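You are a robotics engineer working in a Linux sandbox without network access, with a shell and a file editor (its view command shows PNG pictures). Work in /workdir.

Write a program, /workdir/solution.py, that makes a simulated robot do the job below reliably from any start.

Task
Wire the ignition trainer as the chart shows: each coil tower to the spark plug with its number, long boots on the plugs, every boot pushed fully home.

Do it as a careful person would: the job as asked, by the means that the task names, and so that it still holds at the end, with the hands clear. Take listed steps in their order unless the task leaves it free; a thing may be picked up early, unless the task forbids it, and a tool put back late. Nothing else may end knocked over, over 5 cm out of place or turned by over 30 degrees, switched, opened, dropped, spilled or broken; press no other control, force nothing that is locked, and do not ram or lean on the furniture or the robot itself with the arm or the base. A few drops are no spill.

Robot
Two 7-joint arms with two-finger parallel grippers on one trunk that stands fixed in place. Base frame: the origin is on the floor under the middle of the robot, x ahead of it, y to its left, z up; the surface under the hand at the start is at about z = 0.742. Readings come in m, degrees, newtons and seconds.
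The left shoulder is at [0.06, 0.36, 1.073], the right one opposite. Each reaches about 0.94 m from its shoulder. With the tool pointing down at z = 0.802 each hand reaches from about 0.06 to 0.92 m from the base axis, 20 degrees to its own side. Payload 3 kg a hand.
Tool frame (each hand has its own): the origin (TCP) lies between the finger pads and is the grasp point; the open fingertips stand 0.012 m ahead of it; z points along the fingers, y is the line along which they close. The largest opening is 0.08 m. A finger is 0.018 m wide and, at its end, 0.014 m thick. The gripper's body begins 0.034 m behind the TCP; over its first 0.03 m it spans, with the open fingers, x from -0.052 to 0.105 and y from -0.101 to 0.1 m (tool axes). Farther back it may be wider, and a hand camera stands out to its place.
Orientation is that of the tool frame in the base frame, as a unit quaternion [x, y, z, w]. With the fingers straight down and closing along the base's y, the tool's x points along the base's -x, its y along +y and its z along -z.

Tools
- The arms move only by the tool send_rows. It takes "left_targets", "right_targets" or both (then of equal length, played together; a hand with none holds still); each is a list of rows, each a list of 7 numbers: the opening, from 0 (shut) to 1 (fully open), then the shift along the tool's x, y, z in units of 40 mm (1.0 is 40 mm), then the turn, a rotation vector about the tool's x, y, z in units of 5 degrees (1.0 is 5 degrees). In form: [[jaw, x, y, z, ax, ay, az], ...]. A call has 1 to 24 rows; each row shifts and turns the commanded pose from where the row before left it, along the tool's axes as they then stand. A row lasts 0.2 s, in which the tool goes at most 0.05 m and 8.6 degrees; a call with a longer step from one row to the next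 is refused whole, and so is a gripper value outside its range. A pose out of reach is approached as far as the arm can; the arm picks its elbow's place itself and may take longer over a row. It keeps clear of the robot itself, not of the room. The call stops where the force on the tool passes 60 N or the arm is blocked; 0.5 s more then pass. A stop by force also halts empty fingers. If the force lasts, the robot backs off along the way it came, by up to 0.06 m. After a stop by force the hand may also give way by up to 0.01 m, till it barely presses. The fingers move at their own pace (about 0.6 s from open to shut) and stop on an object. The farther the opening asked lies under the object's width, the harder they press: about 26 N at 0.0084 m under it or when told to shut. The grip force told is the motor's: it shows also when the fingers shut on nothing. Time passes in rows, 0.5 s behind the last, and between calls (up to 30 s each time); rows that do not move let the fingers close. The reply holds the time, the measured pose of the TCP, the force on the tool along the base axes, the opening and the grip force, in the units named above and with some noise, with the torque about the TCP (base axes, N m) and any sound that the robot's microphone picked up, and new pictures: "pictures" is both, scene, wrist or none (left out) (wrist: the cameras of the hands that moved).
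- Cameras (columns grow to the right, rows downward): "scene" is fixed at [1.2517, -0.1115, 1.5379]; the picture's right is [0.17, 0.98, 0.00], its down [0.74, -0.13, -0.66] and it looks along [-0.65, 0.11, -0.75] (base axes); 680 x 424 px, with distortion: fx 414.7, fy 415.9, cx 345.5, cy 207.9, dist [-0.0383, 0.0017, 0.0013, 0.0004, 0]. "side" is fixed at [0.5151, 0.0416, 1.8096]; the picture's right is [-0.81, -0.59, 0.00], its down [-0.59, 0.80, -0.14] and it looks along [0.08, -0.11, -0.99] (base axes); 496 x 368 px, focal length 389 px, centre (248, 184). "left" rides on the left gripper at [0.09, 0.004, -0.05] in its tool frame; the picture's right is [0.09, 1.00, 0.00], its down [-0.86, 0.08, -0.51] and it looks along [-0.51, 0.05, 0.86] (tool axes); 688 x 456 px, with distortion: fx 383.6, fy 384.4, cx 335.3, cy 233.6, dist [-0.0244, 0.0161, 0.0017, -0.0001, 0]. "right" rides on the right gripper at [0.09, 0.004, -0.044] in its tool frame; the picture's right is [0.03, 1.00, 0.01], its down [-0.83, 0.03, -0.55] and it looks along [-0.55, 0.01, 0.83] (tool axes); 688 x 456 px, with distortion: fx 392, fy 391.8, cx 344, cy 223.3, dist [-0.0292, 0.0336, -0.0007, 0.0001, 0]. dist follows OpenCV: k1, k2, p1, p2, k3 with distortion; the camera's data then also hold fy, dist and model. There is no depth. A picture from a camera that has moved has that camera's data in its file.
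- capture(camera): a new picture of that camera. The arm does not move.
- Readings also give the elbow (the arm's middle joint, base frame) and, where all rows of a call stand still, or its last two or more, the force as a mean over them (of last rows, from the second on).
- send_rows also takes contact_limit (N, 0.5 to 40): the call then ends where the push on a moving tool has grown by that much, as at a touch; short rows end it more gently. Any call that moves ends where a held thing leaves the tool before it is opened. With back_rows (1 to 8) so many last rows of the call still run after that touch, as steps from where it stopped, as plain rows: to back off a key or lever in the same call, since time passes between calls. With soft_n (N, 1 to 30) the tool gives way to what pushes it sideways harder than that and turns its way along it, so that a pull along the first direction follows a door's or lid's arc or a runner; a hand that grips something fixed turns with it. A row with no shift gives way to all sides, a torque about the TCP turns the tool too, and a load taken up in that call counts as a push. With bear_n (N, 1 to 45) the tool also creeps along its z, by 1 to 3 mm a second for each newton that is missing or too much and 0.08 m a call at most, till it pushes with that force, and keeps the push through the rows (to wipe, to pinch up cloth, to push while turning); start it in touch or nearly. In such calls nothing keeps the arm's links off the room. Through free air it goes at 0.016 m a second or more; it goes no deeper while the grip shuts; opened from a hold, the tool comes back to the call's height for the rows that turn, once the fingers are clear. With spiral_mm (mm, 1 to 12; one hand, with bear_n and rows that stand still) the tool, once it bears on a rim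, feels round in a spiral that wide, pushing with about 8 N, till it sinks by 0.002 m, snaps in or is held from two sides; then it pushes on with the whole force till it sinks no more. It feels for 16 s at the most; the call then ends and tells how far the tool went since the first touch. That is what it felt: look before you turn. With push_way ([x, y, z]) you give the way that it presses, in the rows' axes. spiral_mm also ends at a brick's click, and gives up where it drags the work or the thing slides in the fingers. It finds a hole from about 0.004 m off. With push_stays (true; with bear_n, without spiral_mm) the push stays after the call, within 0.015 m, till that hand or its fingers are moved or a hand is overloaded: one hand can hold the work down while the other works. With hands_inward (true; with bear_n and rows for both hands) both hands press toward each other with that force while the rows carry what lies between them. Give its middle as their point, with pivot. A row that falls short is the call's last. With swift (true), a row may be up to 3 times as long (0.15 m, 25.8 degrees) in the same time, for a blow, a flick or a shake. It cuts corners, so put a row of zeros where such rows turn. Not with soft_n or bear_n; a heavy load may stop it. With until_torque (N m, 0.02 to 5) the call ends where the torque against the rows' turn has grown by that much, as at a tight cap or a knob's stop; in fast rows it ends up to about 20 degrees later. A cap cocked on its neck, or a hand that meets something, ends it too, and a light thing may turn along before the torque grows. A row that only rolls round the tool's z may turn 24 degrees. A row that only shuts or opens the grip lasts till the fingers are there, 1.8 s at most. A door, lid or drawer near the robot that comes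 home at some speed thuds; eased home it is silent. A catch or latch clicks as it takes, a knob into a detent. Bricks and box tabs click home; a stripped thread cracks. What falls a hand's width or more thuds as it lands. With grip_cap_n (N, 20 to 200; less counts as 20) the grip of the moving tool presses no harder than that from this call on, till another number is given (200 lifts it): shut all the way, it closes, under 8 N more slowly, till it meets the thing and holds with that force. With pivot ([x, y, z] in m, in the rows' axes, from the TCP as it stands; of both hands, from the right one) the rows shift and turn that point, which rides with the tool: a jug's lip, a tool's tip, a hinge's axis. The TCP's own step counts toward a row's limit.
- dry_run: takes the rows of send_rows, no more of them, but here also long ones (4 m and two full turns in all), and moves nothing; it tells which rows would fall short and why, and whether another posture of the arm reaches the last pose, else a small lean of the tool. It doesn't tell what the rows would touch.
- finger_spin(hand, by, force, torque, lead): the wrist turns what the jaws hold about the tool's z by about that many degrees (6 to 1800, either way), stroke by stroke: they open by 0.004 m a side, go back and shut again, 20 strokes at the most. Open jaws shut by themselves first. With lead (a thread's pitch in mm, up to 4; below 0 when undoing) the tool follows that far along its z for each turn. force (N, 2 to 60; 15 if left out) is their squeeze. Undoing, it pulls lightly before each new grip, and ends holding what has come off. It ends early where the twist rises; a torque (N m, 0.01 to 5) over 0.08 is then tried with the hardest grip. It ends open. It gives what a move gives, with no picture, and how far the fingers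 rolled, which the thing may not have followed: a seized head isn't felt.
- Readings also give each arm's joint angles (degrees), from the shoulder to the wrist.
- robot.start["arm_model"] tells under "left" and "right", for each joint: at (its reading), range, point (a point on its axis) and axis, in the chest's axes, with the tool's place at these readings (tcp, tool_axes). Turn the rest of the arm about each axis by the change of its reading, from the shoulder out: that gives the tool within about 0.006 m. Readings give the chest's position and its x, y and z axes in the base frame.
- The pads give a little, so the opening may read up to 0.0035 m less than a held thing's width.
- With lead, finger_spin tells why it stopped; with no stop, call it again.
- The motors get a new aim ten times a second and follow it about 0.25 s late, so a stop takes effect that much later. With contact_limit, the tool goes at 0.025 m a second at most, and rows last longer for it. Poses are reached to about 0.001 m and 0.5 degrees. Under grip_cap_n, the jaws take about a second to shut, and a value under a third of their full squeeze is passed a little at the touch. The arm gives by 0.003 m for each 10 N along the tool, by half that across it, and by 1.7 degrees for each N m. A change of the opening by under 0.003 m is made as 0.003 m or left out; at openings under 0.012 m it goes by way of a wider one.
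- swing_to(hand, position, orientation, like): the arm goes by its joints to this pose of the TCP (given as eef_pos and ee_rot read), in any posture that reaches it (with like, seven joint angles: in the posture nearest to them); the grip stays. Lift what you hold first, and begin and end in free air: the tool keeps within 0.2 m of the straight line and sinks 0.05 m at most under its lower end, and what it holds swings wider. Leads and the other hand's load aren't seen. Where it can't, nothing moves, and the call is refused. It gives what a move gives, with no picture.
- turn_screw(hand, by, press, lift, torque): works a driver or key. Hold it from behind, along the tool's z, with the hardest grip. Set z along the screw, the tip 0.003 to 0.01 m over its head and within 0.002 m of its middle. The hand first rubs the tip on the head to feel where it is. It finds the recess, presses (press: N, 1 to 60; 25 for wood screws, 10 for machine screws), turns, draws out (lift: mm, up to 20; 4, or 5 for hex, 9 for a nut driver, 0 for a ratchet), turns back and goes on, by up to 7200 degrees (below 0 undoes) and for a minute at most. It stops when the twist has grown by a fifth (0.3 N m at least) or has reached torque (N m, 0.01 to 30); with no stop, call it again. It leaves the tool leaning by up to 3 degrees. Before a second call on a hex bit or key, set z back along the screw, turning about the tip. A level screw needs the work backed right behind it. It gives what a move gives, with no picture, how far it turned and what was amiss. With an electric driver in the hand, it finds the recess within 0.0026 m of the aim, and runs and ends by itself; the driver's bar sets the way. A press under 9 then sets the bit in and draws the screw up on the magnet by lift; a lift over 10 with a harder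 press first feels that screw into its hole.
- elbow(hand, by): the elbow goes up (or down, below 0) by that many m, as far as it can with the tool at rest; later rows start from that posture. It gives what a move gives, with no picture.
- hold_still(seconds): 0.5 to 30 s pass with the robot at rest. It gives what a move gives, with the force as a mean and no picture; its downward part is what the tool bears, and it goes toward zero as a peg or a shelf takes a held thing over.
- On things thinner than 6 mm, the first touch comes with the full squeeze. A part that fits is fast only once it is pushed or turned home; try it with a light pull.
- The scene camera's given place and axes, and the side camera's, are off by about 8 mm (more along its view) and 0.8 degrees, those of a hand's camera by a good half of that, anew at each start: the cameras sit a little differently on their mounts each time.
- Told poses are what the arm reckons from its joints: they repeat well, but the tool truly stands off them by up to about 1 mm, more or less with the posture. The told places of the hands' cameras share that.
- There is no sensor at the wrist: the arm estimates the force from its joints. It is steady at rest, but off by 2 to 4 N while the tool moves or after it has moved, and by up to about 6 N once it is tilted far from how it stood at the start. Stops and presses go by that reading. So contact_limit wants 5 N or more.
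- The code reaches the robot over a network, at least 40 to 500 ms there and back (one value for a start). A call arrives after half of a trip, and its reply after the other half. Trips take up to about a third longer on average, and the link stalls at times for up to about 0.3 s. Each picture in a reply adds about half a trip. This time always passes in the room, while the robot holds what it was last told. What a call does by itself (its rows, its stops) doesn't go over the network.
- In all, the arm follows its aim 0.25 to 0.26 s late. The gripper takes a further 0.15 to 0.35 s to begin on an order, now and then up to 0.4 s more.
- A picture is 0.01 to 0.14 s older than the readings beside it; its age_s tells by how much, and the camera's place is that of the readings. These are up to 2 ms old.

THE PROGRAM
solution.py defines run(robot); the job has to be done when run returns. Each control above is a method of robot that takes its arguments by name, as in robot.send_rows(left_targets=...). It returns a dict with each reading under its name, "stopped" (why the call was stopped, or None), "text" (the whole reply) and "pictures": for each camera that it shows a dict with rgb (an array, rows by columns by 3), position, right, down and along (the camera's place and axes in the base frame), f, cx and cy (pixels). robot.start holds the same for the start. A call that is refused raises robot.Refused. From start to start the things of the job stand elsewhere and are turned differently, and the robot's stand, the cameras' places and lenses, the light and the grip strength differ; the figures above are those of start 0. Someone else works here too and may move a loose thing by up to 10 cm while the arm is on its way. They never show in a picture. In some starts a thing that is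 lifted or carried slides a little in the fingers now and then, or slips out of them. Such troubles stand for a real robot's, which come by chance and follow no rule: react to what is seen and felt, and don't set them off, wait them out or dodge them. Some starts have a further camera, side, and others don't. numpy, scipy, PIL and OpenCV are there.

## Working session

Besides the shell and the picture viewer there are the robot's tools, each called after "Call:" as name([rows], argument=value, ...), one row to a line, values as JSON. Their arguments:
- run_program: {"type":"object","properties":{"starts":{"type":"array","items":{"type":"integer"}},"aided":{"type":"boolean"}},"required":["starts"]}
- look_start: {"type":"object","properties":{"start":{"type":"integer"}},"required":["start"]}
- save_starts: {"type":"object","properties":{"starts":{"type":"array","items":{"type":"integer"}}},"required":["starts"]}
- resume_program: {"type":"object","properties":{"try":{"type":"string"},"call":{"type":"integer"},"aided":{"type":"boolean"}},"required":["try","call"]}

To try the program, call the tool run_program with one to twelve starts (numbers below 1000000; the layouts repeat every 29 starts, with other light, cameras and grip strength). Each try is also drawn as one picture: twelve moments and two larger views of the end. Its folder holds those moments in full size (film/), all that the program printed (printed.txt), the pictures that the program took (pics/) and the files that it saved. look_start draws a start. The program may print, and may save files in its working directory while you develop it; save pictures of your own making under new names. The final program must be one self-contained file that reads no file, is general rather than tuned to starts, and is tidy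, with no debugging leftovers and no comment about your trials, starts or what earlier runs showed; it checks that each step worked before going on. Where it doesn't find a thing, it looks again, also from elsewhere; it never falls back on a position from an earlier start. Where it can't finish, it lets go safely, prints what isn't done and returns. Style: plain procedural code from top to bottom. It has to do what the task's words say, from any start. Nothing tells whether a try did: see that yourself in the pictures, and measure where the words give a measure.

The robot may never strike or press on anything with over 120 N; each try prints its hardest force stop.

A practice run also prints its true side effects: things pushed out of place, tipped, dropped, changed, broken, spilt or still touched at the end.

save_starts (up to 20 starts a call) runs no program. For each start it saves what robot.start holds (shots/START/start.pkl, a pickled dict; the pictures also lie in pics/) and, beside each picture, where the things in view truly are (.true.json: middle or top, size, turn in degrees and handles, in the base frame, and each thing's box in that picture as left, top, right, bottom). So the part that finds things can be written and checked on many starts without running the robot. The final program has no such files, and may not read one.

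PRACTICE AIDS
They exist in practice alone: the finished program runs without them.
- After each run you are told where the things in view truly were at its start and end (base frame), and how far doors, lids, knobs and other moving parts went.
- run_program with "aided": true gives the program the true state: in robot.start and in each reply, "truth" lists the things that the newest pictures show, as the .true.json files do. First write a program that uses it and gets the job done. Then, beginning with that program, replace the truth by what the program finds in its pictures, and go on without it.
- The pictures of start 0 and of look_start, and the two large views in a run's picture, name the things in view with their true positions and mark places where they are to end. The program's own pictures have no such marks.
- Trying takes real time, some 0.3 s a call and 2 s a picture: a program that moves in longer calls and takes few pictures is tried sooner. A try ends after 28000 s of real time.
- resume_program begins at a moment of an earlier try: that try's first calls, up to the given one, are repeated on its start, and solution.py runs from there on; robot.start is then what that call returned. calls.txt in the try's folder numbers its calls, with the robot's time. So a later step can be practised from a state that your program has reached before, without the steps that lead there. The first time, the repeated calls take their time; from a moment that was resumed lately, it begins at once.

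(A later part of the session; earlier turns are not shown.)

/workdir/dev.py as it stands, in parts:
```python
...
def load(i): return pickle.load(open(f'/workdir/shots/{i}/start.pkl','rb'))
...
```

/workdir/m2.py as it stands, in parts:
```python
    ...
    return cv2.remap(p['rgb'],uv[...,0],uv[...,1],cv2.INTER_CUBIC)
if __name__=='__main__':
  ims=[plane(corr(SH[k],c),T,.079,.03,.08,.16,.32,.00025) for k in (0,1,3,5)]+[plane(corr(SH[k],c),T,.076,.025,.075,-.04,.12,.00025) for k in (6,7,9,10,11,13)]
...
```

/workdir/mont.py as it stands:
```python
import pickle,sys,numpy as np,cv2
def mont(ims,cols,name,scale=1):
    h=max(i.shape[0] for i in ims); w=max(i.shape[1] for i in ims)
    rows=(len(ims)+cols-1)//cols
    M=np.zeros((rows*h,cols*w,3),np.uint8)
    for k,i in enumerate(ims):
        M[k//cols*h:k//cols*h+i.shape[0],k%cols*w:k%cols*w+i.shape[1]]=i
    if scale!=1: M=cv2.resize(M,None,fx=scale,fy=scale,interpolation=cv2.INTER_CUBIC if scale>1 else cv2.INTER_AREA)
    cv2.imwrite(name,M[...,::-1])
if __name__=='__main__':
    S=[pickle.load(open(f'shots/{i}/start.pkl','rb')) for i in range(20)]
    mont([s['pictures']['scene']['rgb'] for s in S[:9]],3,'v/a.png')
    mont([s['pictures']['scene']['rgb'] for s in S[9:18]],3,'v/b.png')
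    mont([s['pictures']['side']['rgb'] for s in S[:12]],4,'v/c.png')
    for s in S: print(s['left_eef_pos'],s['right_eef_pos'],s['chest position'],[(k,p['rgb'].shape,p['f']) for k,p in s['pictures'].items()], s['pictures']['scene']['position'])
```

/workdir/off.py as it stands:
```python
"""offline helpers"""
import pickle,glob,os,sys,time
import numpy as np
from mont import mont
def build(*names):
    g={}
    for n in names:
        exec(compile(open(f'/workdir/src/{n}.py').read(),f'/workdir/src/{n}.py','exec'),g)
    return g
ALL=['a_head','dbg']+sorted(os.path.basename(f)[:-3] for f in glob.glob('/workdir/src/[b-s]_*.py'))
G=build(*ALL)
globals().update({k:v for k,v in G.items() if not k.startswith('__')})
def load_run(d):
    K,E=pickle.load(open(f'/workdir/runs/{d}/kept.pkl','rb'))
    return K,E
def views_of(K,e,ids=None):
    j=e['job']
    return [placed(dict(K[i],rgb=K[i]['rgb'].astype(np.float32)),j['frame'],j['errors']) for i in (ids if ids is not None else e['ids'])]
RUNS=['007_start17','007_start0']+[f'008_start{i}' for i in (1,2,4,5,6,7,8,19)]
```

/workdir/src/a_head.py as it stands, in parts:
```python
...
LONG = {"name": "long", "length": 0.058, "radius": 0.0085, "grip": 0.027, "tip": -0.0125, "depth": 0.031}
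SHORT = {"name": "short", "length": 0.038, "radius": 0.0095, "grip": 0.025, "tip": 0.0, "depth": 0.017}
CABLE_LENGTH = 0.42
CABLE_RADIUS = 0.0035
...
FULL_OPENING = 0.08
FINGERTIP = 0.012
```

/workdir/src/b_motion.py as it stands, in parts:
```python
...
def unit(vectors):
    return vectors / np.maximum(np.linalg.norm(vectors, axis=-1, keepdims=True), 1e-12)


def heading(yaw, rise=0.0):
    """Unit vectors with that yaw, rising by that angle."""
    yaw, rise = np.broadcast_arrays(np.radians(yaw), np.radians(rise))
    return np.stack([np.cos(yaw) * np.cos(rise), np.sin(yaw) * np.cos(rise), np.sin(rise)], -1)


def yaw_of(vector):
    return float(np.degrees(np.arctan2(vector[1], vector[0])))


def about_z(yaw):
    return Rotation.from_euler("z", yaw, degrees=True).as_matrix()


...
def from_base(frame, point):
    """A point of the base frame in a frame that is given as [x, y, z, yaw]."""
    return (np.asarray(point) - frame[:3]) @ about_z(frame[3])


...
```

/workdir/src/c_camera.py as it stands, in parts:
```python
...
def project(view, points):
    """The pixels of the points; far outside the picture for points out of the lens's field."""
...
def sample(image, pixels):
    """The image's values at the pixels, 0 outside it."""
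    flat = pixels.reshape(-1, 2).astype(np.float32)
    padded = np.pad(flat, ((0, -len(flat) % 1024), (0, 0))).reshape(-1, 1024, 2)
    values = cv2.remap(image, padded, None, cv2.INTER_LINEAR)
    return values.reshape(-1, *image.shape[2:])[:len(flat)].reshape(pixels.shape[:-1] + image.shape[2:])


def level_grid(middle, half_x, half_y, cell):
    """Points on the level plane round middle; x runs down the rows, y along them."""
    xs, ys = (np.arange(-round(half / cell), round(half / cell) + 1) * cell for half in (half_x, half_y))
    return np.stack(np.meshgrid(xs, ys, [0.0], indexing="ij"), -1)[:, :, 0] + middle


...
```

View /workdir/v/a.png

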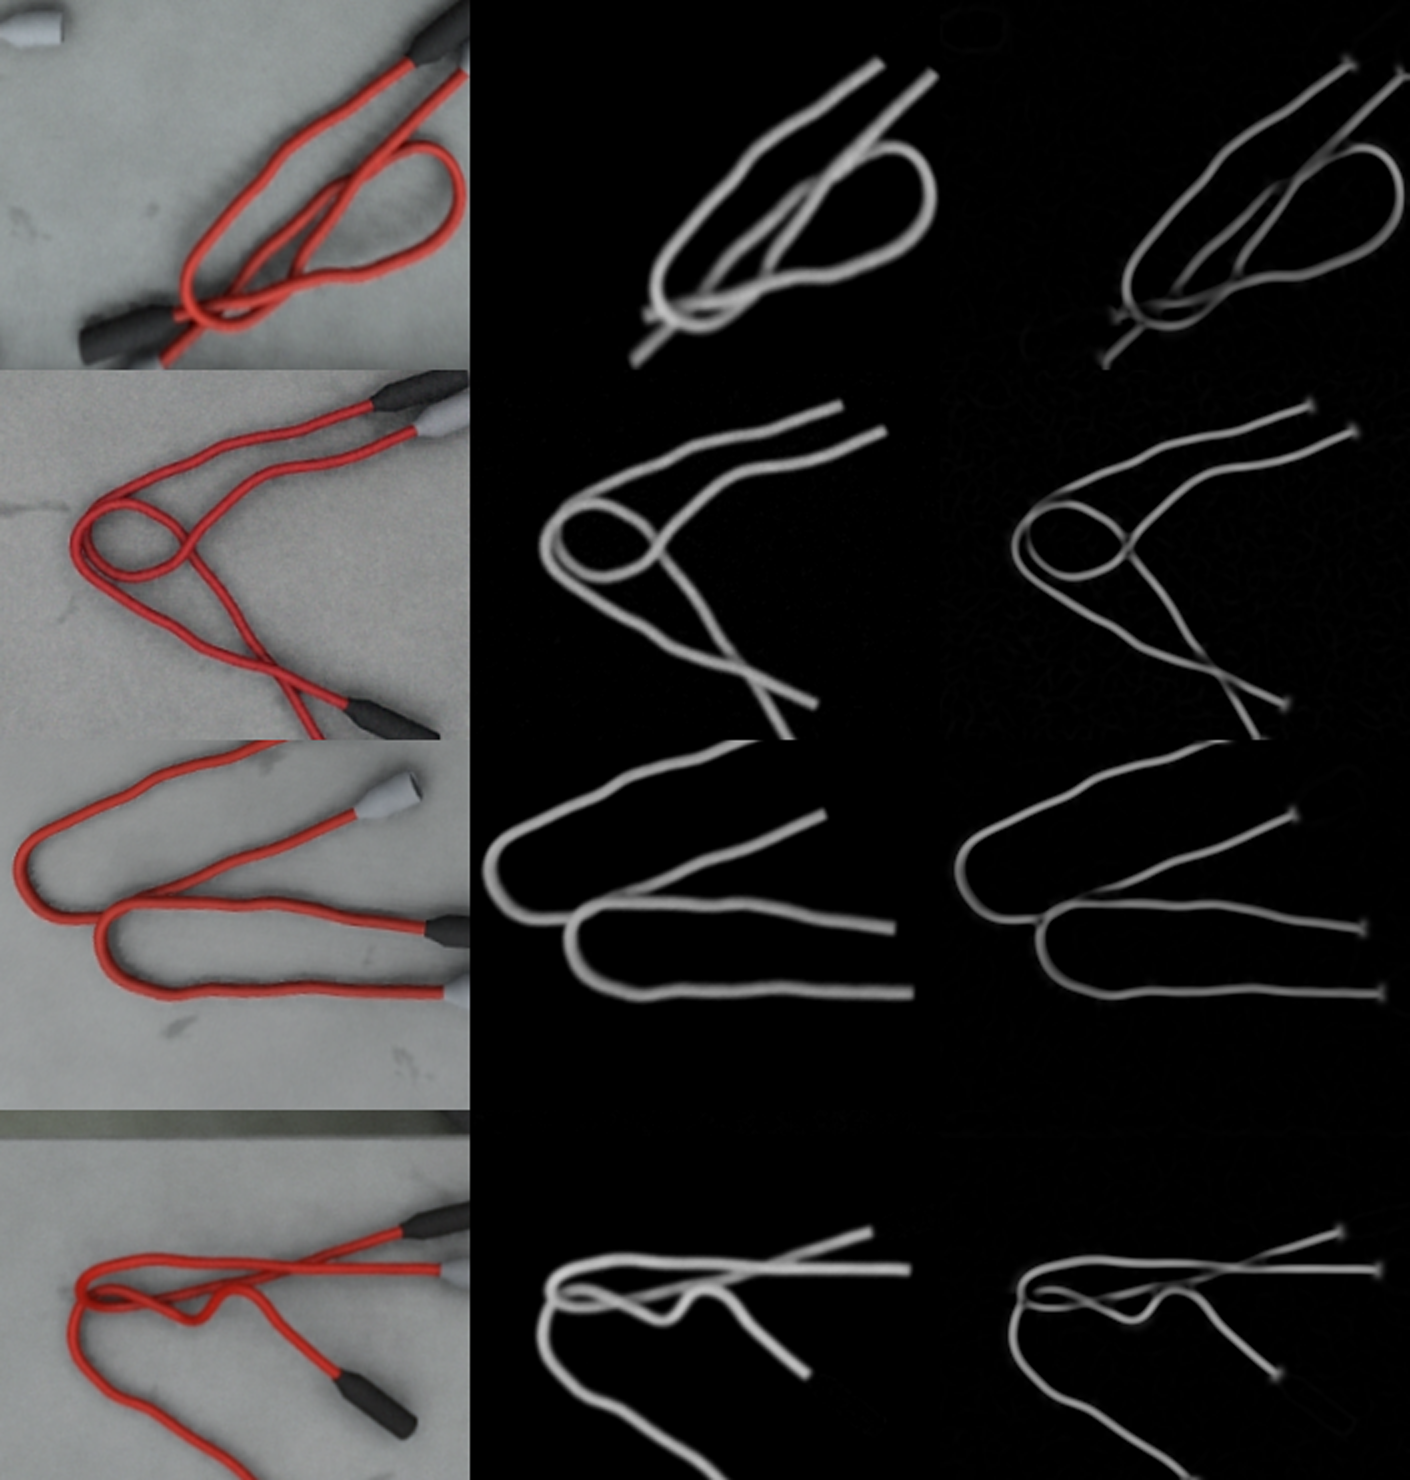

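```bash
cd /workdir; ls shots/4 shots/4/pics; python -c "
import json,glob
f=sorted(glob.glob('shots/4/pics/*scene.true.json'))[0]
t=json.load(open(f)); print(type(t)); 
t=t if isinstance(t,list) else list(t.values())[0]
for x in t[:3]: print(x)"
cat > y3.py <<'EOF'
from off import *
import json
def truth(d,frame):
    n=d.split('start')[1]; t=json.load(open(sorted(glob.glob(f'shots/{n}/pics/*scene.true.json'))[0]))
    t=t if isinstance(t,list) else list(t.values())[0]
    out=[]
    for k,x in enumerate(t):
        if 'boot' in x['name']:
            c=np.array(x['centre']); cs=np.concatenate([np.array(y['corners']) for y in t if 'corners' in y and 'boot' not in y['name']]); L=.058 if 'long' in x['name'] or 'black' in x['name'] or 'plug' in x['name'] else .038
            tail=cs[np.argmin(abs(np.linalg.norm(cs-c,axis=1)-L/2))]
            out.append((L,from_base(frame,tail),from_base(frame,c)))
    return out
if __name__=='__main__':
    ims=[]
    for d in RUNS:
        K,E=load_run(d); e=[e for e in E if e['kind']=='survey'][0]; V=views_of(K,e)
        T=[t for t in truth(d,e['job']['frame']) if t[0]<.05]
        n=0
        for L,tail,c in T[::-1]:
            a=unit(c-tail)
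            for v in V[:2]:
                w=np.median(v['rgb'][100:330].reshape(-1,3),0)
                s=unit(np.cross(a,c-v['place']))
                g=tail+np.arange(-.02,.055,.001)[:,None,None]*a+np.arange(-.025,.025,.001)[None,:,None]*s
                im=sample(v['rgb'],project(v,g))/w
                if im.min()<=0 or n>=5: continue
                n+=1
                b=cv2.GaussianBlur(((im[...,2]-im[...,1])/(im.mean(2)+.05)).astype(np.float32),(0,0),1.)
                ims+=[np.hstack([np.clip(im*170,0,255),np.repeat(np.clip(100+b*1200,0,255)[...,None],3,2)]).astype(np.uint8)]
    mont(ims,7,'v/a.png',2)
EOF
python y3.py
```

```text
shots/4:
pics
start.pkl

shots/4/pics:
000_left.json
000_left.png
000_left.true.json
000_right.json
000_right.png
000_right.true.json
000_scene.json
000_scene.png
000_scene.true.json
000_side.json
000_side.png
000_side.true.json
<class 'dict'>Traceback (most recent call last):
  File "<string>", line 6, in <module>
    for x in t[:3]: print(x)
             ~^^^^
TypeError: 'float' object is not subscriptable
Traceback (most recent call last):
  File "/workdir/y3.py", line 17, in <module>
    T=[t for t in truth(d,e['job']['frame']) if t[0]<.05]
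                  ~~~~~^^^^^^^^^^^^^^^^^^^^^
  File "/workdir/y3.py", line 7, in truth
    for k,x in enumerate(t):
               ~~~~~~~~~^^^
TypeError: 'float' object is not iterable
```

View /workdir/v/a.png

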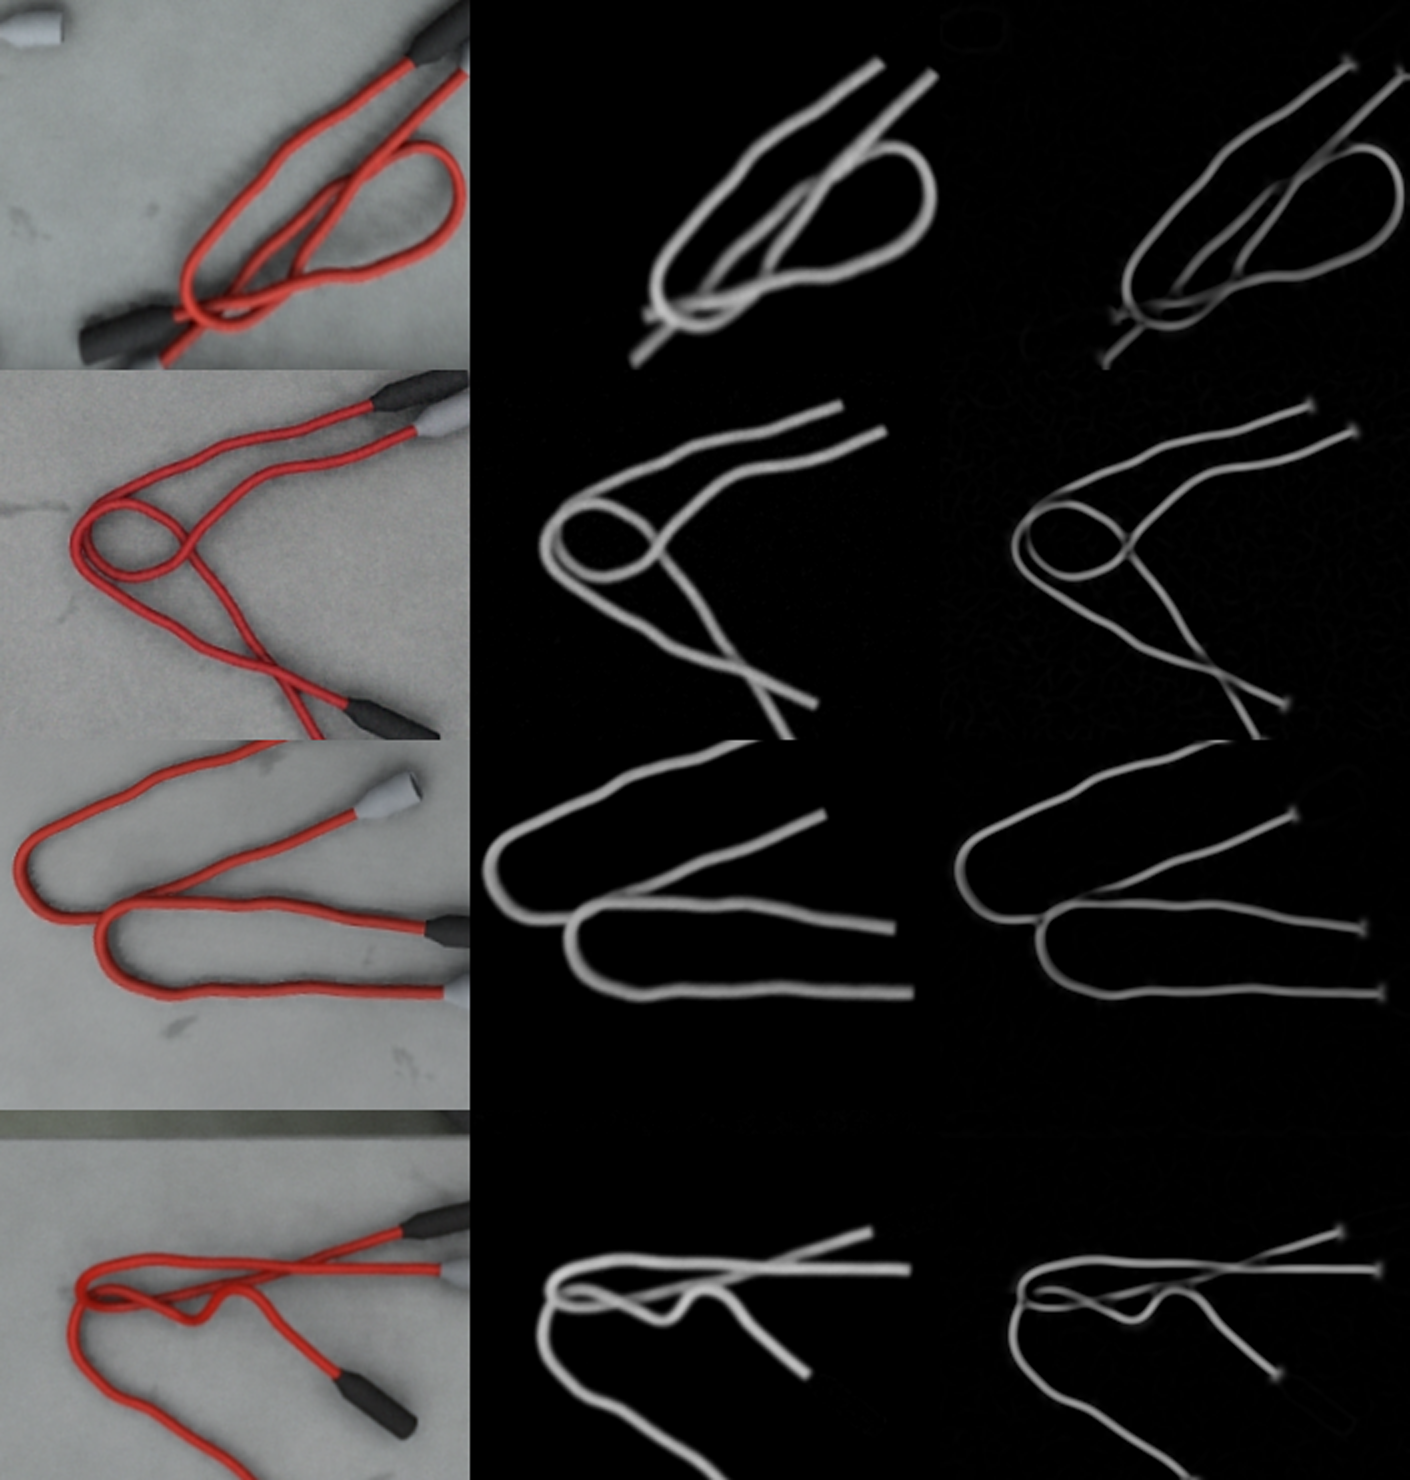

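```bash
cd /workdir; python -c "
import json,glob
f=sorted(glob.glob('shots/4/pics/*scene.true.json'))[0]
t=json.load(open(f)); print(list(t)); 
t=[v for v in t.values() if isinstance(v,list)][0]
for x in t[:3]: print(x)"
sed -i 's/t=t if isinstance(t,list) else list(t.values())\[0\]/t=[v for v in t.values() if isinstance(v,list)][0]/' y3.py; rm v/a.png; python y3.py
```

```text
['time_s', 'things']
{'name': 'ignition lead', 'centre': [0.439, 0.295, 0.748], 'corners': [[0.466, 0.382, 0.747], [0.36, 0.23, 0.752], [0.411, 0.181, 0.753], [0.495, 0.37, 0.747]], 'top_z': 0.753, 'box': [427, 205, 521, 248]}
{'name': 'long boot', 'centre': [0.345, 0.208, 0.752], 'size': [0.017, 0.017, 0.058], 'yaw': -144.0, 'tilt': 90, 'foot_top_z': [0.744, 0.76], 'box': [418, 195, 443, 209]}
{'name': 'short boot', 'centre': [0.404, 0.166, 0.753], 'size': [0.019, 0.019, 0.038], 'yaw': 114.0, 'tilt': 90, 'foot_top_z': [0.744, 0.763], 'box': [410, 216, 427, 228]}
```

View /workdir/v/a.png

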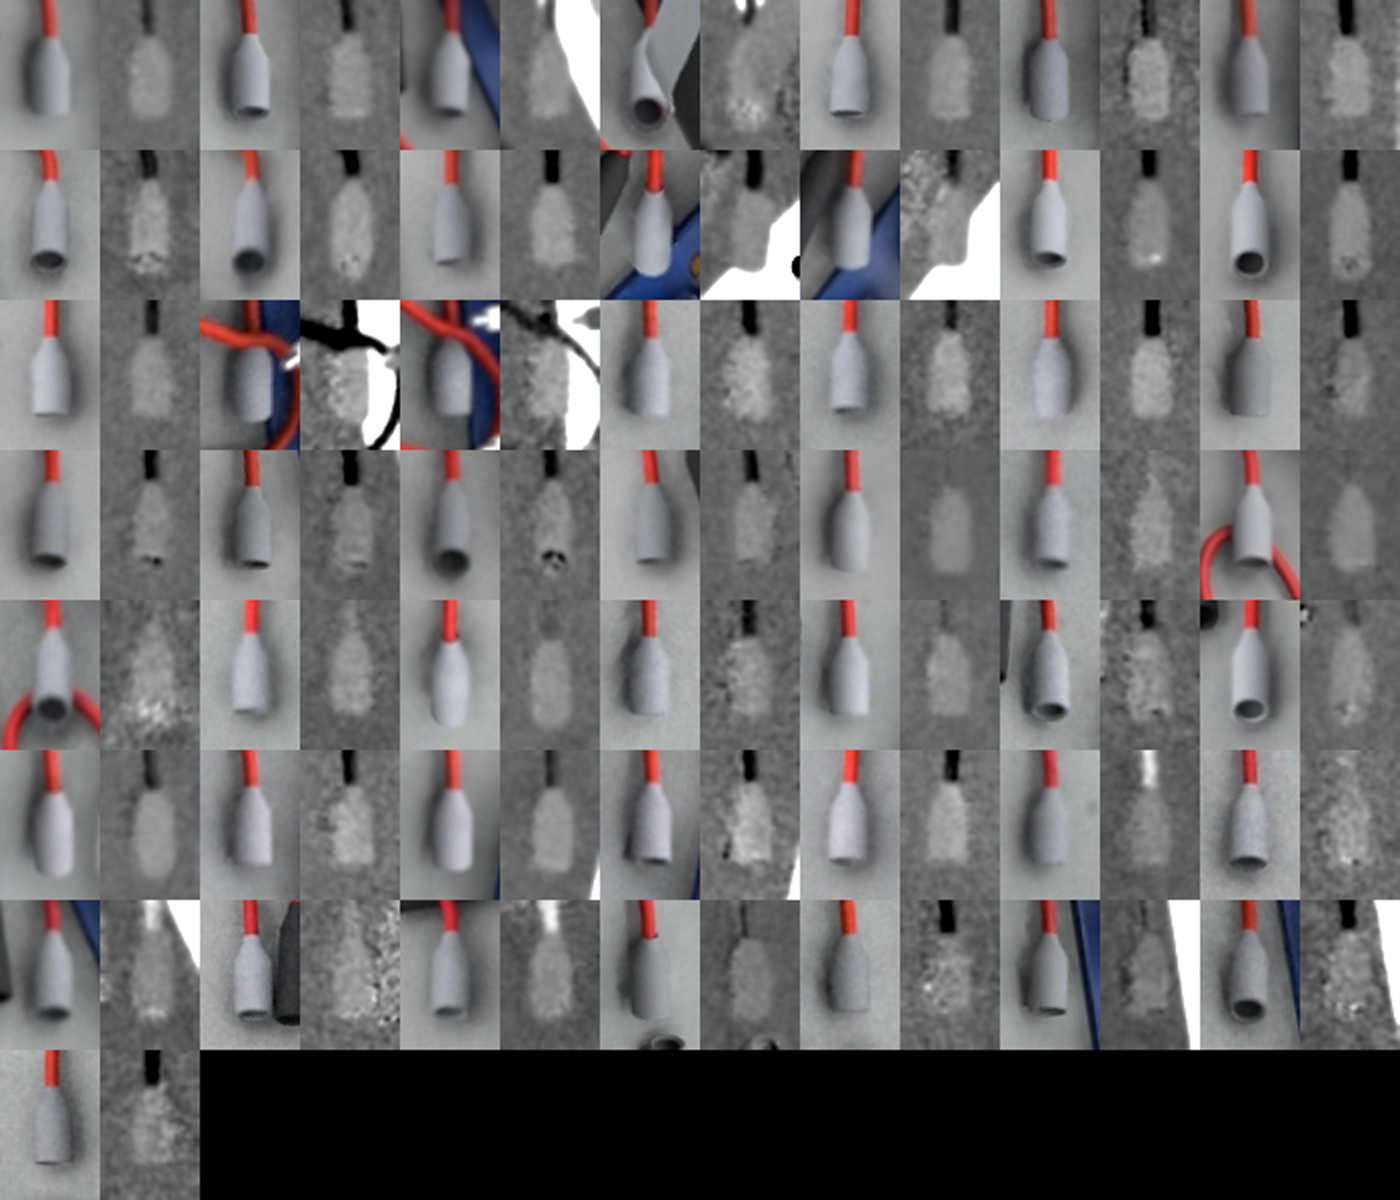

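```bash
cd /workdir; cat > src/f_boots.py <<'EOF'
# ---------------------------------------------------------------- finding the boots

def with_maps(job, view):
    """The view with four maps: clear of the fingers, redness, blackness and bluish lightness."""
    clear = np.zeros(view["rgb"].shape[:2], np.float32)
    clear[4:-4, 4:-4] = 1
    from_tool = dict(view, place=job["mount"][view["hand"]][0], axes=job["mount"][view["hand"]][1])
    for side in (1, -1):
        corners = [[x * wide, side * (view["gap"] / 2 + y), z] for z, wide, thick in FINGER_SECTIONS
                   for x in (1.1, -1.1) for y in (-0.002, thick + 0.002)]
        cv2.fillConvexPoly(clear, cv2.convexHull(project(from_tool, np.array(corners)).astype(np.int32)), 0)
    pixels = project(view, level_grid([-0.15, 0, 0], 0.17, 0.55, 0.01))
    table = sample(view["rgb"], pixels)[sample(clear, pixels) > 0.9]
    white = np.median(table if len(table) > 20 else view["rgb"].reshape(-1, 3), 0)
    r, g, b = cv2.split(cv2.GaussianBlur(view["rgb"] / np.maximum(white, 1), (0, 0), 0.7))
    red = np.clip((r - (g + b) / 2) / 0.8, 0, 1)
    black = np.clip((0.7 - np.maximum(r, b)) / 0.3, 0, 1)
    light = g + np.clip(3 * (b - g), -0.2, 0.2)
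    return dict(view, maps=np.dstack([clear, red, black, light]))


def boot_scores(views, kind, poses):
    """How well boots at poses [x, y, z of the tail, yaw, rise] fit the views, from 0 to about 1."""
    along = np.linspace(0.008, kind["length"] - 0.004, 6)
    radius = np.interp(along, [0, TAPER], [0.0045, kind["radius"]])
    rings = [np.c_[along, side * radius + np.sign(side) * more, front * radius] for side, more, front in
             [(0, 0, 1), (1, -0.002, 0.3), (-1, -0.002, 0.3), (1, 0.002, 0), (-1, 0.002, 0)]]
    cable = [[s, t, CABLE_RADIUS] for t in (0, 0.0045, -0.0045) for s in (0.002, -0.002, -0.006, -0.01)]
    probes = np.concatenate(rings + [cable]).astype(np.float32)
    tails, axis = poses[:, :3], heading(poses[:, 3], poses[:, 4])
    total, count = 0, 0.2
    for view in views:
        side = unit(np.cross(view["place"] - tails, axis))
        points = tails[:, None] + probes @ np.stack([axis, side, np.cross(axis, side)], 1)
        values = sample(view["maps"], project(view, points))
        _, red, black, light = values[:, :30].reshape(-1, 5, 6, 4).transpose(3, 0, 1, 2)
        strands = values[:, 30:, 1].reshape(-1, 3, 4)
        joint = (0.5 * np.minimum(2 * strands[:, 0, 1:], 1).mean(1) + 0.5 * (strands[:, 0, 1] - strands[:, 0, 0])
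                 - 0.3 * (strands[:, 1:] ** 2).mean((1, 2)))
        if kind is LONG:
            body, edge = black[:, :3], np.abs(light[:, 1:3] - light[:, 3:]) / 0.4
        else:
            body, edge = np.clip(1 - black - 2 * red, 0, 1)[:, :3], np.abs(light[:, 1:3] - light[:, 3:]) / 0.15
        score = np.maximum(joint, 0) * body.mean((1, 2)) ** 2 * (0.2 + np.tanh(edge).mean((1, 2)))
        seen = values[..., 0].min(1)
        total, count = total + seen * np.sqrt(score), count + seen
    sunk = kind["radius"] - tails[:, 2] - np.minimum(TAPER * axis[:, 2], kind["length"] * axis[:, 2])
    return total / count - 30 * np.maximum(sunk, 0) - np.clip(-3 * sunk, 0, 0.04) - 0.04 * np.abs(axis[:, 2])


def fit_boot(views, kind, pose, spread):
    """The boot that fits the views best near that pose."""
    noise = np.random.default_rng(0).normal(size=(8, 200, 5))
    for steps in noise:
        poses = pose + steps * spread
        scores = boot_scores(views, kind, poses)
        best = poses[np.argsort(-scores)[:16]]
        pose, spread = best.mean(0), 0.7 * best.std(0) + 0.3 * np.asarray(spread)
    return {"kind": kind, "pose": pose, "score": scores.max(), "post": None}


def boot_point(boot, from_tail):
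    return boot["pose"][:3] + np.multiply.outer(from_tail, heading(*boot["pose"][3:]))


def alike(boot, other):
    """Whether two boots take up much the same room."""
    return np.linalg.norm(boot_point(boot, 0.02) - boot_point(other, 0.02)) < 0.013


def find_boots(views, kind, count):
    """The likeliest loose boots of a kind. They are sought where the red of a cable has a corner."""
    guesses = []
    grid = level_grid([-0.2, 0, kind["radius"]], 0.26, 0.66, 0.002)
    around = np.array(list(itertools.product([-0.003, 0, 0.003], [-0.003, 0, 0.003], [0], range(0, 360, 15), [0])))
    for view in views:
        red = sample(view["maps"][..., 1], project(view, grid))
        corners = cv2.goodFeaturesToTrack(red, 60, 0.04, 4, blockSize=4)
        for j, i in [] if corners is None else corners[:, 0].astype(int):
            poses = np.r_[grid[i, j], 0, 0] + around
            scores = boot_scores([view], kind, poses)
            if scores.max() > 0.25:
                ray = np.r_[view["place"] - grid[i, j], 0, 0]
                poses = poses[scores.argmax()] + np.outer(np.arange(0, 0.08, 0.003), ray / ray[2])
                poses = np.concatenate([poses + [0, 0, 0, 0, rise] for rise in (0, -25)])
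                scores = boot_scores(views, kind, poses)
                guesses.append({"pose": poses[scores.argmax()], "score": scores.max()})
    tried, boots = [], []
    for guess in sorted(guesses, key=lambda each: -each["score"]):
        if len(tried) < count + 6 and not any(alike(guess, boot) for boot in tried):
            tried.append(fit_boot(views, kind, guess["pose"], [0.003, 0.003, 0.003, 10, 8]))
    for boot in sorted(tried, key=lambda each: -each["score"]):
        if boot["score"] > 0.3 and not any(alike(boot, other) for other in boots):
            boots.append(boot)
    return boots[:count + 3]


EOF
cat >> src/a_head.py <<'EOF'
EOF
python - <<'EOF'
s=open('/workdir/src/a_head.py').read()
s=s.replace("CABLE_LENGTH = 0.42","TAPER = 0.014\nCABLE_LENGTH = 0.42").replace("FINGERTIP = 0.012\n","FINGERTIP = 0.012\n# A finger's half width and thickness at two places along the tool's z.\nFINGER_SECTIONS = [(FINGERTIP, 0.009, 0.014), (-0.034, 0.011, 0.027)]\n")
open('/workdir/src/a_head.py','w').write(s)
EOF
cat > y4.py <<'EOF'
from off import *
from y3 import truth
for d in RUNS:
    K,E=load_run(d); e=[e for e in E if e['kind']=='survey'][0]; t0=time.time(); V=[with_maps(e['job'],v) for v in views_of(K,e)]
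    T=truth(d,e['job']['frame'])
    if d==RUNS[0]: ims=[]
    ims+=[(v['rgb']*(.5+.5*v['maps'][...,:1]))[300:].astype(np.uint8) for v in V[2:]]
    for kind in (LONG,SHORT):
        B=find_boots(V,kind,6); out=[]
        for b in B:
            m=[(tail,c) for L,tail,c in T if abs(L-kind['length'])<.001 and np.linalg.norm(c-boot_point(b,L/2))<.012]
            if m:
                tail,c=m[0]; a=unit(c-tail); err=(boot_point(b,kind['length']/2)-c)@about_z(b['pose'][3])*1000
                out.append('%.2f(%.0f %.0f %.0f|%.0f %.0f)'%(b['score'],*err,(b['pose'][3]-yaw_of(a)+180)%360-180,b['pose'][4]-np.degrees(np.arcsin(a[2]))))
            else: out.append('%.2f[%.2f %.2f %.2f]'%(b['score'],*b['pose'][:3]))
        print(d[9:],kind['name'][0],' '.join(out))
print(time.time()-t0)
mont(ims[:12],3,'v/a.png',.6)
EOF
python y4.py
```

```text
17 l 0.86(0 0 -0|1 -0) 0.84(-0 1 0|2 -1) 0.82(-0 -0 -0|0 -0) 0.82[-0.17 -0.18 0.01] 0.76(-0 -2 1|-2 0) 0.70(-0 -0 -1|87 6) 0.43[0.02 0.17 0.01] 0.31[0.05 0.10 0.01] 0.30[0.05 0.05 0.01]
17 s 0.89(-0 -1 -0|-2 -2) 0.87(0 -0 -1|1 -1) 0.85(-0 -1 -1|-1 -0) 0.82(-1 3 -1|5 -1) 0.82[-0.13 -0.17 0.01] 0.73(-2 4 -2|-0 2) 0.62[-0.16 -0.38 0.01] 0.61[-0.17 -0.37 0.01] 0.61[-0.18 -0.37 0.01]
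0 l 0.89(1 -1 -1|0 0) 0.87(1 1 -1|0 -0) 0.86(1 -0 -1|1 -0) 0.85(-0 1 -1|0 -1) 0.80(0 -1 -1|-2 0) 0.79[-0.10 -0.25 0.01] 0.32[0.04 0.10 0.01] 0.30[0.04 0.06 0.01]
0 s 0.90(0 0 -0|2 -0) 0.83(0 -0 -0|-1 -0) 0.80(-0 -0 -0|0 -1) 0.80(0 -1 -1|0 -0) 0.79(-0 1 1|2 2) 0.78[-0.03 -0.22 0.01] 0.60[-0.25 0.23 0.01] 0.58[-0.07 -0.03 0.01] 0.58[-0.23 -0.44 0.01]
1 l 0.88(0 0 0|1 -0) 0.87(1 0 1|1 -0) 0.87(0 -1 1|-0 1) 0.81(1 -1 1|1 2) 0.79[-0.01 -0.29 0.01] 0.68(0 0 -0|-2 -0) 0.39[-0.01 -0.11 0.01] 0.38[0.05 -0.05 0.01] 0.37[0.01 -0.31 0.01]
1 s 0.97(1 -1 -0|0 -0) 0.96(-0 1 -1|-0 0) 0.93(-1 0 -1|0 0) 0.89(1 -1 2|-3 6) 0.85(-2 1 2|-1 2) 0.82[0.01 -0.25 0.01] 0.67[-0.04 -0.35 0.09] 0.65[-0.30 0.27 0.01] 0.64[0.02 -0.46 0.01]
2 l 0.88(0 0 -1|1 0) 0.84(1 -0 -1|-0 0) 0.81(1 -0 -1|-1 0) 0.81[-0.16 -0.19 0.01] 0.80(1 1 3|1 1) 0.69(-1 -2 2|-2 2) 0.45[0.01 0.02 0.01] 0.42[-0.04 -0.15 0.01] 0.41[0.02 -0.25 0.01]
2 s 0.94(-0 1 -2|3 -3) 0.93(-0 -0 -2|-2 -3) 0.91(-0 0 2|-1 -3) 0.91[-0.12 -0.10 0.02] 0.87(-0 0 2|1 1) 0.69[-0.18 0.35 0.01] 0.65[-0.21 0.40 0.01] 0.64[-0.18 0.42 0.01] 0.61[-0.03 -0.16 0.01]
4 l 0.89(0 0 0|-1 -1) 0.89(0 0 0|0 0) 0.86(1 1 0|-70 6) 0.85(0 -0 0|-2 -0) 0.84[-0.17 -0.36 0.02] 0.80(1 -1 1|-1 -1) 0.32[-0.24 -0.34 0.01] 0.32[0.05 0.10 0.01] 0.30[0.02 -0.06 0.03]
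4 s 0.78(1 3 3|5 4) 0.77(-1 -3 2|-7 2) 0.77(-1 -2 1|-3 -1) 0.74(0 3 3|5 5) 0.73[-0.06 -0.36 0.01] 0.70[-0.02 0.18 0.01] 0.65[-0.16 0.19 0.08] 0.63[-0.22 -0.40 0.04] 0.62[-0.21 -0.51 0.01]
5 l 0.87(-1 1 0|0 0) 0.86(1 -0 0|-1 0) 0.85(0 0 0|-1 0) 0.84[-0.10 -0.13 0.01] 0.80(1 -0 0|0 0) 0.78(1 -1 1|130 -10) 0.40[0.01 0.30 0.01]
5 s 0.93(1 0 0|-0 -0) 0.92(-1 -0 1|-1 -2) 0.92(-0 0 1|-1 3) 0.88(0 1 1|1 -0) 0.86[-0.03 -0.15 0.01] 0.85(1 1 2|-1 4) 0.62[-0.26 -0.29 0.01] 0.61[0.03 0.41 0.01] 0.61[-0.21 -0.45 0.01]
6 l 0.89(0 0 0|-0 -0) 0.88(1 -0 -1|-1 -0) 0.87(0 -0 0|1 -1) 0.84[-0.14 -0.27 0.01] 0.83(1 -0 -1|-3 1) 0.82(-0 0 0|-69 2) 0.41(3 -11 3|-31 5) 0.37[-0.17 -0.20 0.01] 0.33[0.05 0.09 0.01]
6 s 0.98(-0 -0 -1|1 -4) 0.94(0 -1 -0|-3 -1) 0.94(-0 1 -1|1 -0) 0.90(-1 1 0|3 -0) 0.90[-0.10 -0.24 0.01] 0.88(-1 1 1|3 0) 0.67[-0.11 0.47 0.01] 0.67[-0.10 0.38 0.01] 0.64[-0.13 0.42 0.01]
7 l 0.88(0 -0 0|2 0) 0.85[-0.17 -0.29 0.01] 0.85(-1 -0 0|1 1) 0.83(1 1 -0|2 0) 0.79(1 -1 0|-2 1) 0.69(1 -0 -0|-2 -0) 0.34[0.05 -0.05 0.01] 0.33[0.05 -0.10 0.01] 0.32[0.02 -0.01 0.04]
7 s 0.96(-0 -2 0|0 -1) 0.95(-0 -1 0|-2 1) 0.95(1 2 -0|4 0) 0.92(-0 2 1|3 -0) 0.90[-0.06 -0.29 0.01] 0.86(0 1 1|3 1) 0.63[-0.28 0.24 0.01] 0.63[-0.16 -0.30 0.01] 0.63[-0.09 -0.03 0.01]
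8 l 0.85(0 -0 1|-0 -1) 0.83[-0.10 -0.30 0.01] 0.82(-0 1 0|-0 1) 0.81(1 -1 -0|-3 -1) 0.79(-0 1 -1|89 8) 0.76(1 -1 1|87 3) 0.43[0.02 0.30 0.01] 0.43[-0.00 0.22 0.02] 0.40[-0.27 -0.27 0.01]
8 s 0.93(0 0 -1|1 -2) 0.90(-1 -2 -3|-4 -13) 0.84(-0 1 -0|1 2) 0.83(0 -0 1|-0 -1) 0.81(2 1 3|4 -1) 0.78[-0.19 -0.40 0.01] 0.75[-0.07 -0.31 0.01] 0.68[-0.22 -0.41 0.09] 0.64[-0.19 -0.40 0.01]
19 l 0.91(-0 -2 0|-1 -1) 0.90[-0.13 -0.20 0.01] 0.90(0 1 0|1 1) 0.85(1 1 -0|3 1) 0.83(-0 -1 0|-1 -1) 0.83(-0 -1 0|-0 -0) 0.50[-0.22 -0.00 0.02] 0.37[-0.00 0.18 0.01] 0.36(-0 7 0|159 3)
19 s 0.80(-0 -2 -0|-6 -2) 0.77(-0 4 1|11 2) 0.76(0 -2 -1|-110 13) 0.75(-1 4 2|10 7) 0.72[-0.08 -0.19 0.01] 0.71(-1 3 -1|8 -2) 0.68[-0.22 -0.03 0.01] 0.67[-0.26 -0.05 0.01] 0.63[-0.04 0.22 0.01]
1.0099084377288818
```

View /workdir/v/a.png

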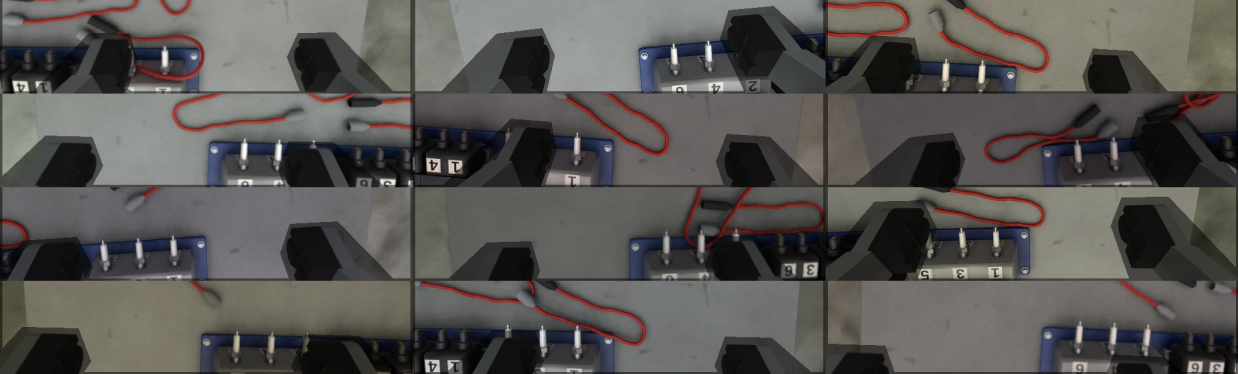

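```bash
cd /workdir; python - <<'EOF'
s=open('/workdir/src/f_boots.py').read()
s=s.replace('''    light = g + np.clip(3 * (b - g), -0.2, 0.2)
    return dict(view, maps=np.dstack([clear, red, black, light]))''','''    return dict(view, maps=np.dstack([clear, red, black, g, np.clip(b - g, -0.02, 0.08)]))''')
s=s.replace("with four maps: clear of the fingers, redness, blackness and bluish lightness.","with five maps: clear of the fingers, red, black, light and bluish.")
a=s.index('        _, red, black, light = values'); b=s.index('        seen = values')
s=s[:a]+'''        _, red, black, light, bluish = values[:, :30].reshape(-1, 5, 6, 5).transpose(3, 0, 1, 2)
        middle, left, right = values[:, 30:, 1].reshape(-1, 3, 4).transpose(1, 0, 2)
        joint = (0.5 * np.minimum(2 * middle[:, 1:], 1).mean(1) + 0.7 * (middle[:, 1] - middle[:, 0])
                 - 0.5 * np.abs(left - right).mean(1))
        edge = np.abs(light[:, 1:3] - light[:, 3:])
        if kind is LONG:
            body, edge = black[:, :3], np.tanh(edge / 0.4)
        else:
            body = np.clip(1 - black - 3 * red, 0, 1)[:, :3]
            edge = np.tanh(edge / 0.25 + (bluish[:, 1:3] - bluish[:, 3:]) / 0.05) * (red[:, 3:] < 0.1)
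        score = np.maximum(joint, 0) * body.mean((1, 2)) ** 2 * np.maximum(0.2 + edge.mean((1, 2)), 0)
'''+s[b:]
open('/workdir/src/f_boots.py','w').write(s)
EOF
python y4.py | grep -v ' l '
```

```text
17 s 0.91(-0 -1 -0|-3 -2) 0.90(0 -0 -1|1 1) 0.86(-0 -1 -1|-2 0) 0.83[-0.13 -0.17 0.01] 0.82(-1 3 -1|5 0) 0.72(-2 3 -2|1 2) 0.57[-0.18 -0.36 0.01] 0.54[-0.22 -0.41 0.01] 0.52[-0.18 -0.37 0.01]
0 s 0.95(0 1 -1|3 -1) 0.87(0 0 0|1 3) 0.85(0 -2 -1|-3 2) 0.83(-0 -0 -0|0 0) 0.81[-0.03 -0.22 0.01] 0.80(-0 1 1|3 2) 0.57[-0.22 -0.44 0.01] 0.52[-0.25 0.23 0.01] 0.51[-0.26 0.22 0.01]
1 s 1.01(-0 1 -1|-0 0) 1.01(1 -0 -0|-0 -1) 0.97(-1 -0 -0|1 0) 0.94(1 -2 3|-3 9) 0.88(-1 1 1|-1 0) 0.79[0.01 -0.25 0.01] 0.77[-0.03 -0.35 0.09] 0.64[0.02 -0.46 0.01] 0.59[-0.24 -0.40 0.01]
2 s 1.00(-0 1 -2|3 -2) 0.99(-0 -1 -1|-2 -3) 0.92(-1 0 2|-1 -5) 0.91[-0.12 -0.10 0.01] 0.90(0 0 2|-0 4) 0.58[-0.21 -0.45 0.01] 0.57[-0.20 0.40 0.01] 0.54[-0.26 -0.29 0.02] 0.54[-0.17 0.33 0.01]
4 s 0.83(1 1 2|0 3) 0.82(-0 -0 0|-1 -0) 0.80(-1 -2 1|-5 1) 0.79[-0.06 -0.36 0.01] 0.76(0 2 3|2 4) 0.65[-0.02 0.18 0.01] 0.53[0.00 0.38 0.01] 0.52[-0.21 -0.49 0.05] 0.52[-0.26 0.02 0.01]
5 s 0.97(1 0 1|-0 -1) 0.97(-1 0 1|-1 -1) 0.95(-0 0 2|-1 2) 0.88[-0.03 -0.15 0.01] 0.86(1 1 2|-1 4) 0.76(0 2 3|3 7) 0.59[-0.21 -0.45 0.01] 0.55[-0.26 -0.28 0.01] 0.54[-0.16 -0.31 0.01]
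6 s 1.02(-0 -0 -1|1 -3) 0.98(-0 1 -1|1 -0) 0.97(0 -1 -0|-3 -2) 0.93(-1 1 0|3 0) 0.90[-0.10 -0.24 0.01] 0.88(-1 0 1|2 2) 0.60[-0.21 -0.39 0.01] 0.59[-0.13 0.43 0.01] 0.58[-0.15 -0.43 0.09]
7 s 1.00(1 2 -0|4 1) 0.99(-0 -2 0|-0 -1) 0.97(-0 -1 0|-2 0) 0.95(-0 2 1|1 1) 0.93[-0.06 -0.29 0.01] 0.85(1 0 1|3 2) 0.57[-0.28 0.24 0.01] 0.55[-0.16 -0.30 0.01] 0.54[-0.09 -0.04 0.01]
8 s 0.96(0 0 -1|2 -2) 0.93(-1 -1 -1|-3 -8) 0.84(-1 1 0|2 -0) 0.84(0 1 3|2 5) 0.82(1 1 2|4 -1) 0.82[-0.07 -0.31 0.01] 0.58[-0.19 -0.40 0.01] 0.56[-0.26 -0.02 0.01] 0.54[-0.12 -0.35 0.01]
19 s 0.85(-0 1 -1|4 -1) 0.81(0 -0 2|-1 2) 0.77(-1 2 0|6 1) 0.75[-0.08 -0.19 0.01] 0.71(-1 2 -1|7 -2) 0.62[-0.26 -0.39 0.01] 0.62(0 -1 -1|-109 13) 0.59[-0.15 -0.38 0.01] 0.58[-0.22 -0.02 0.02]
1.0862534046173096
```

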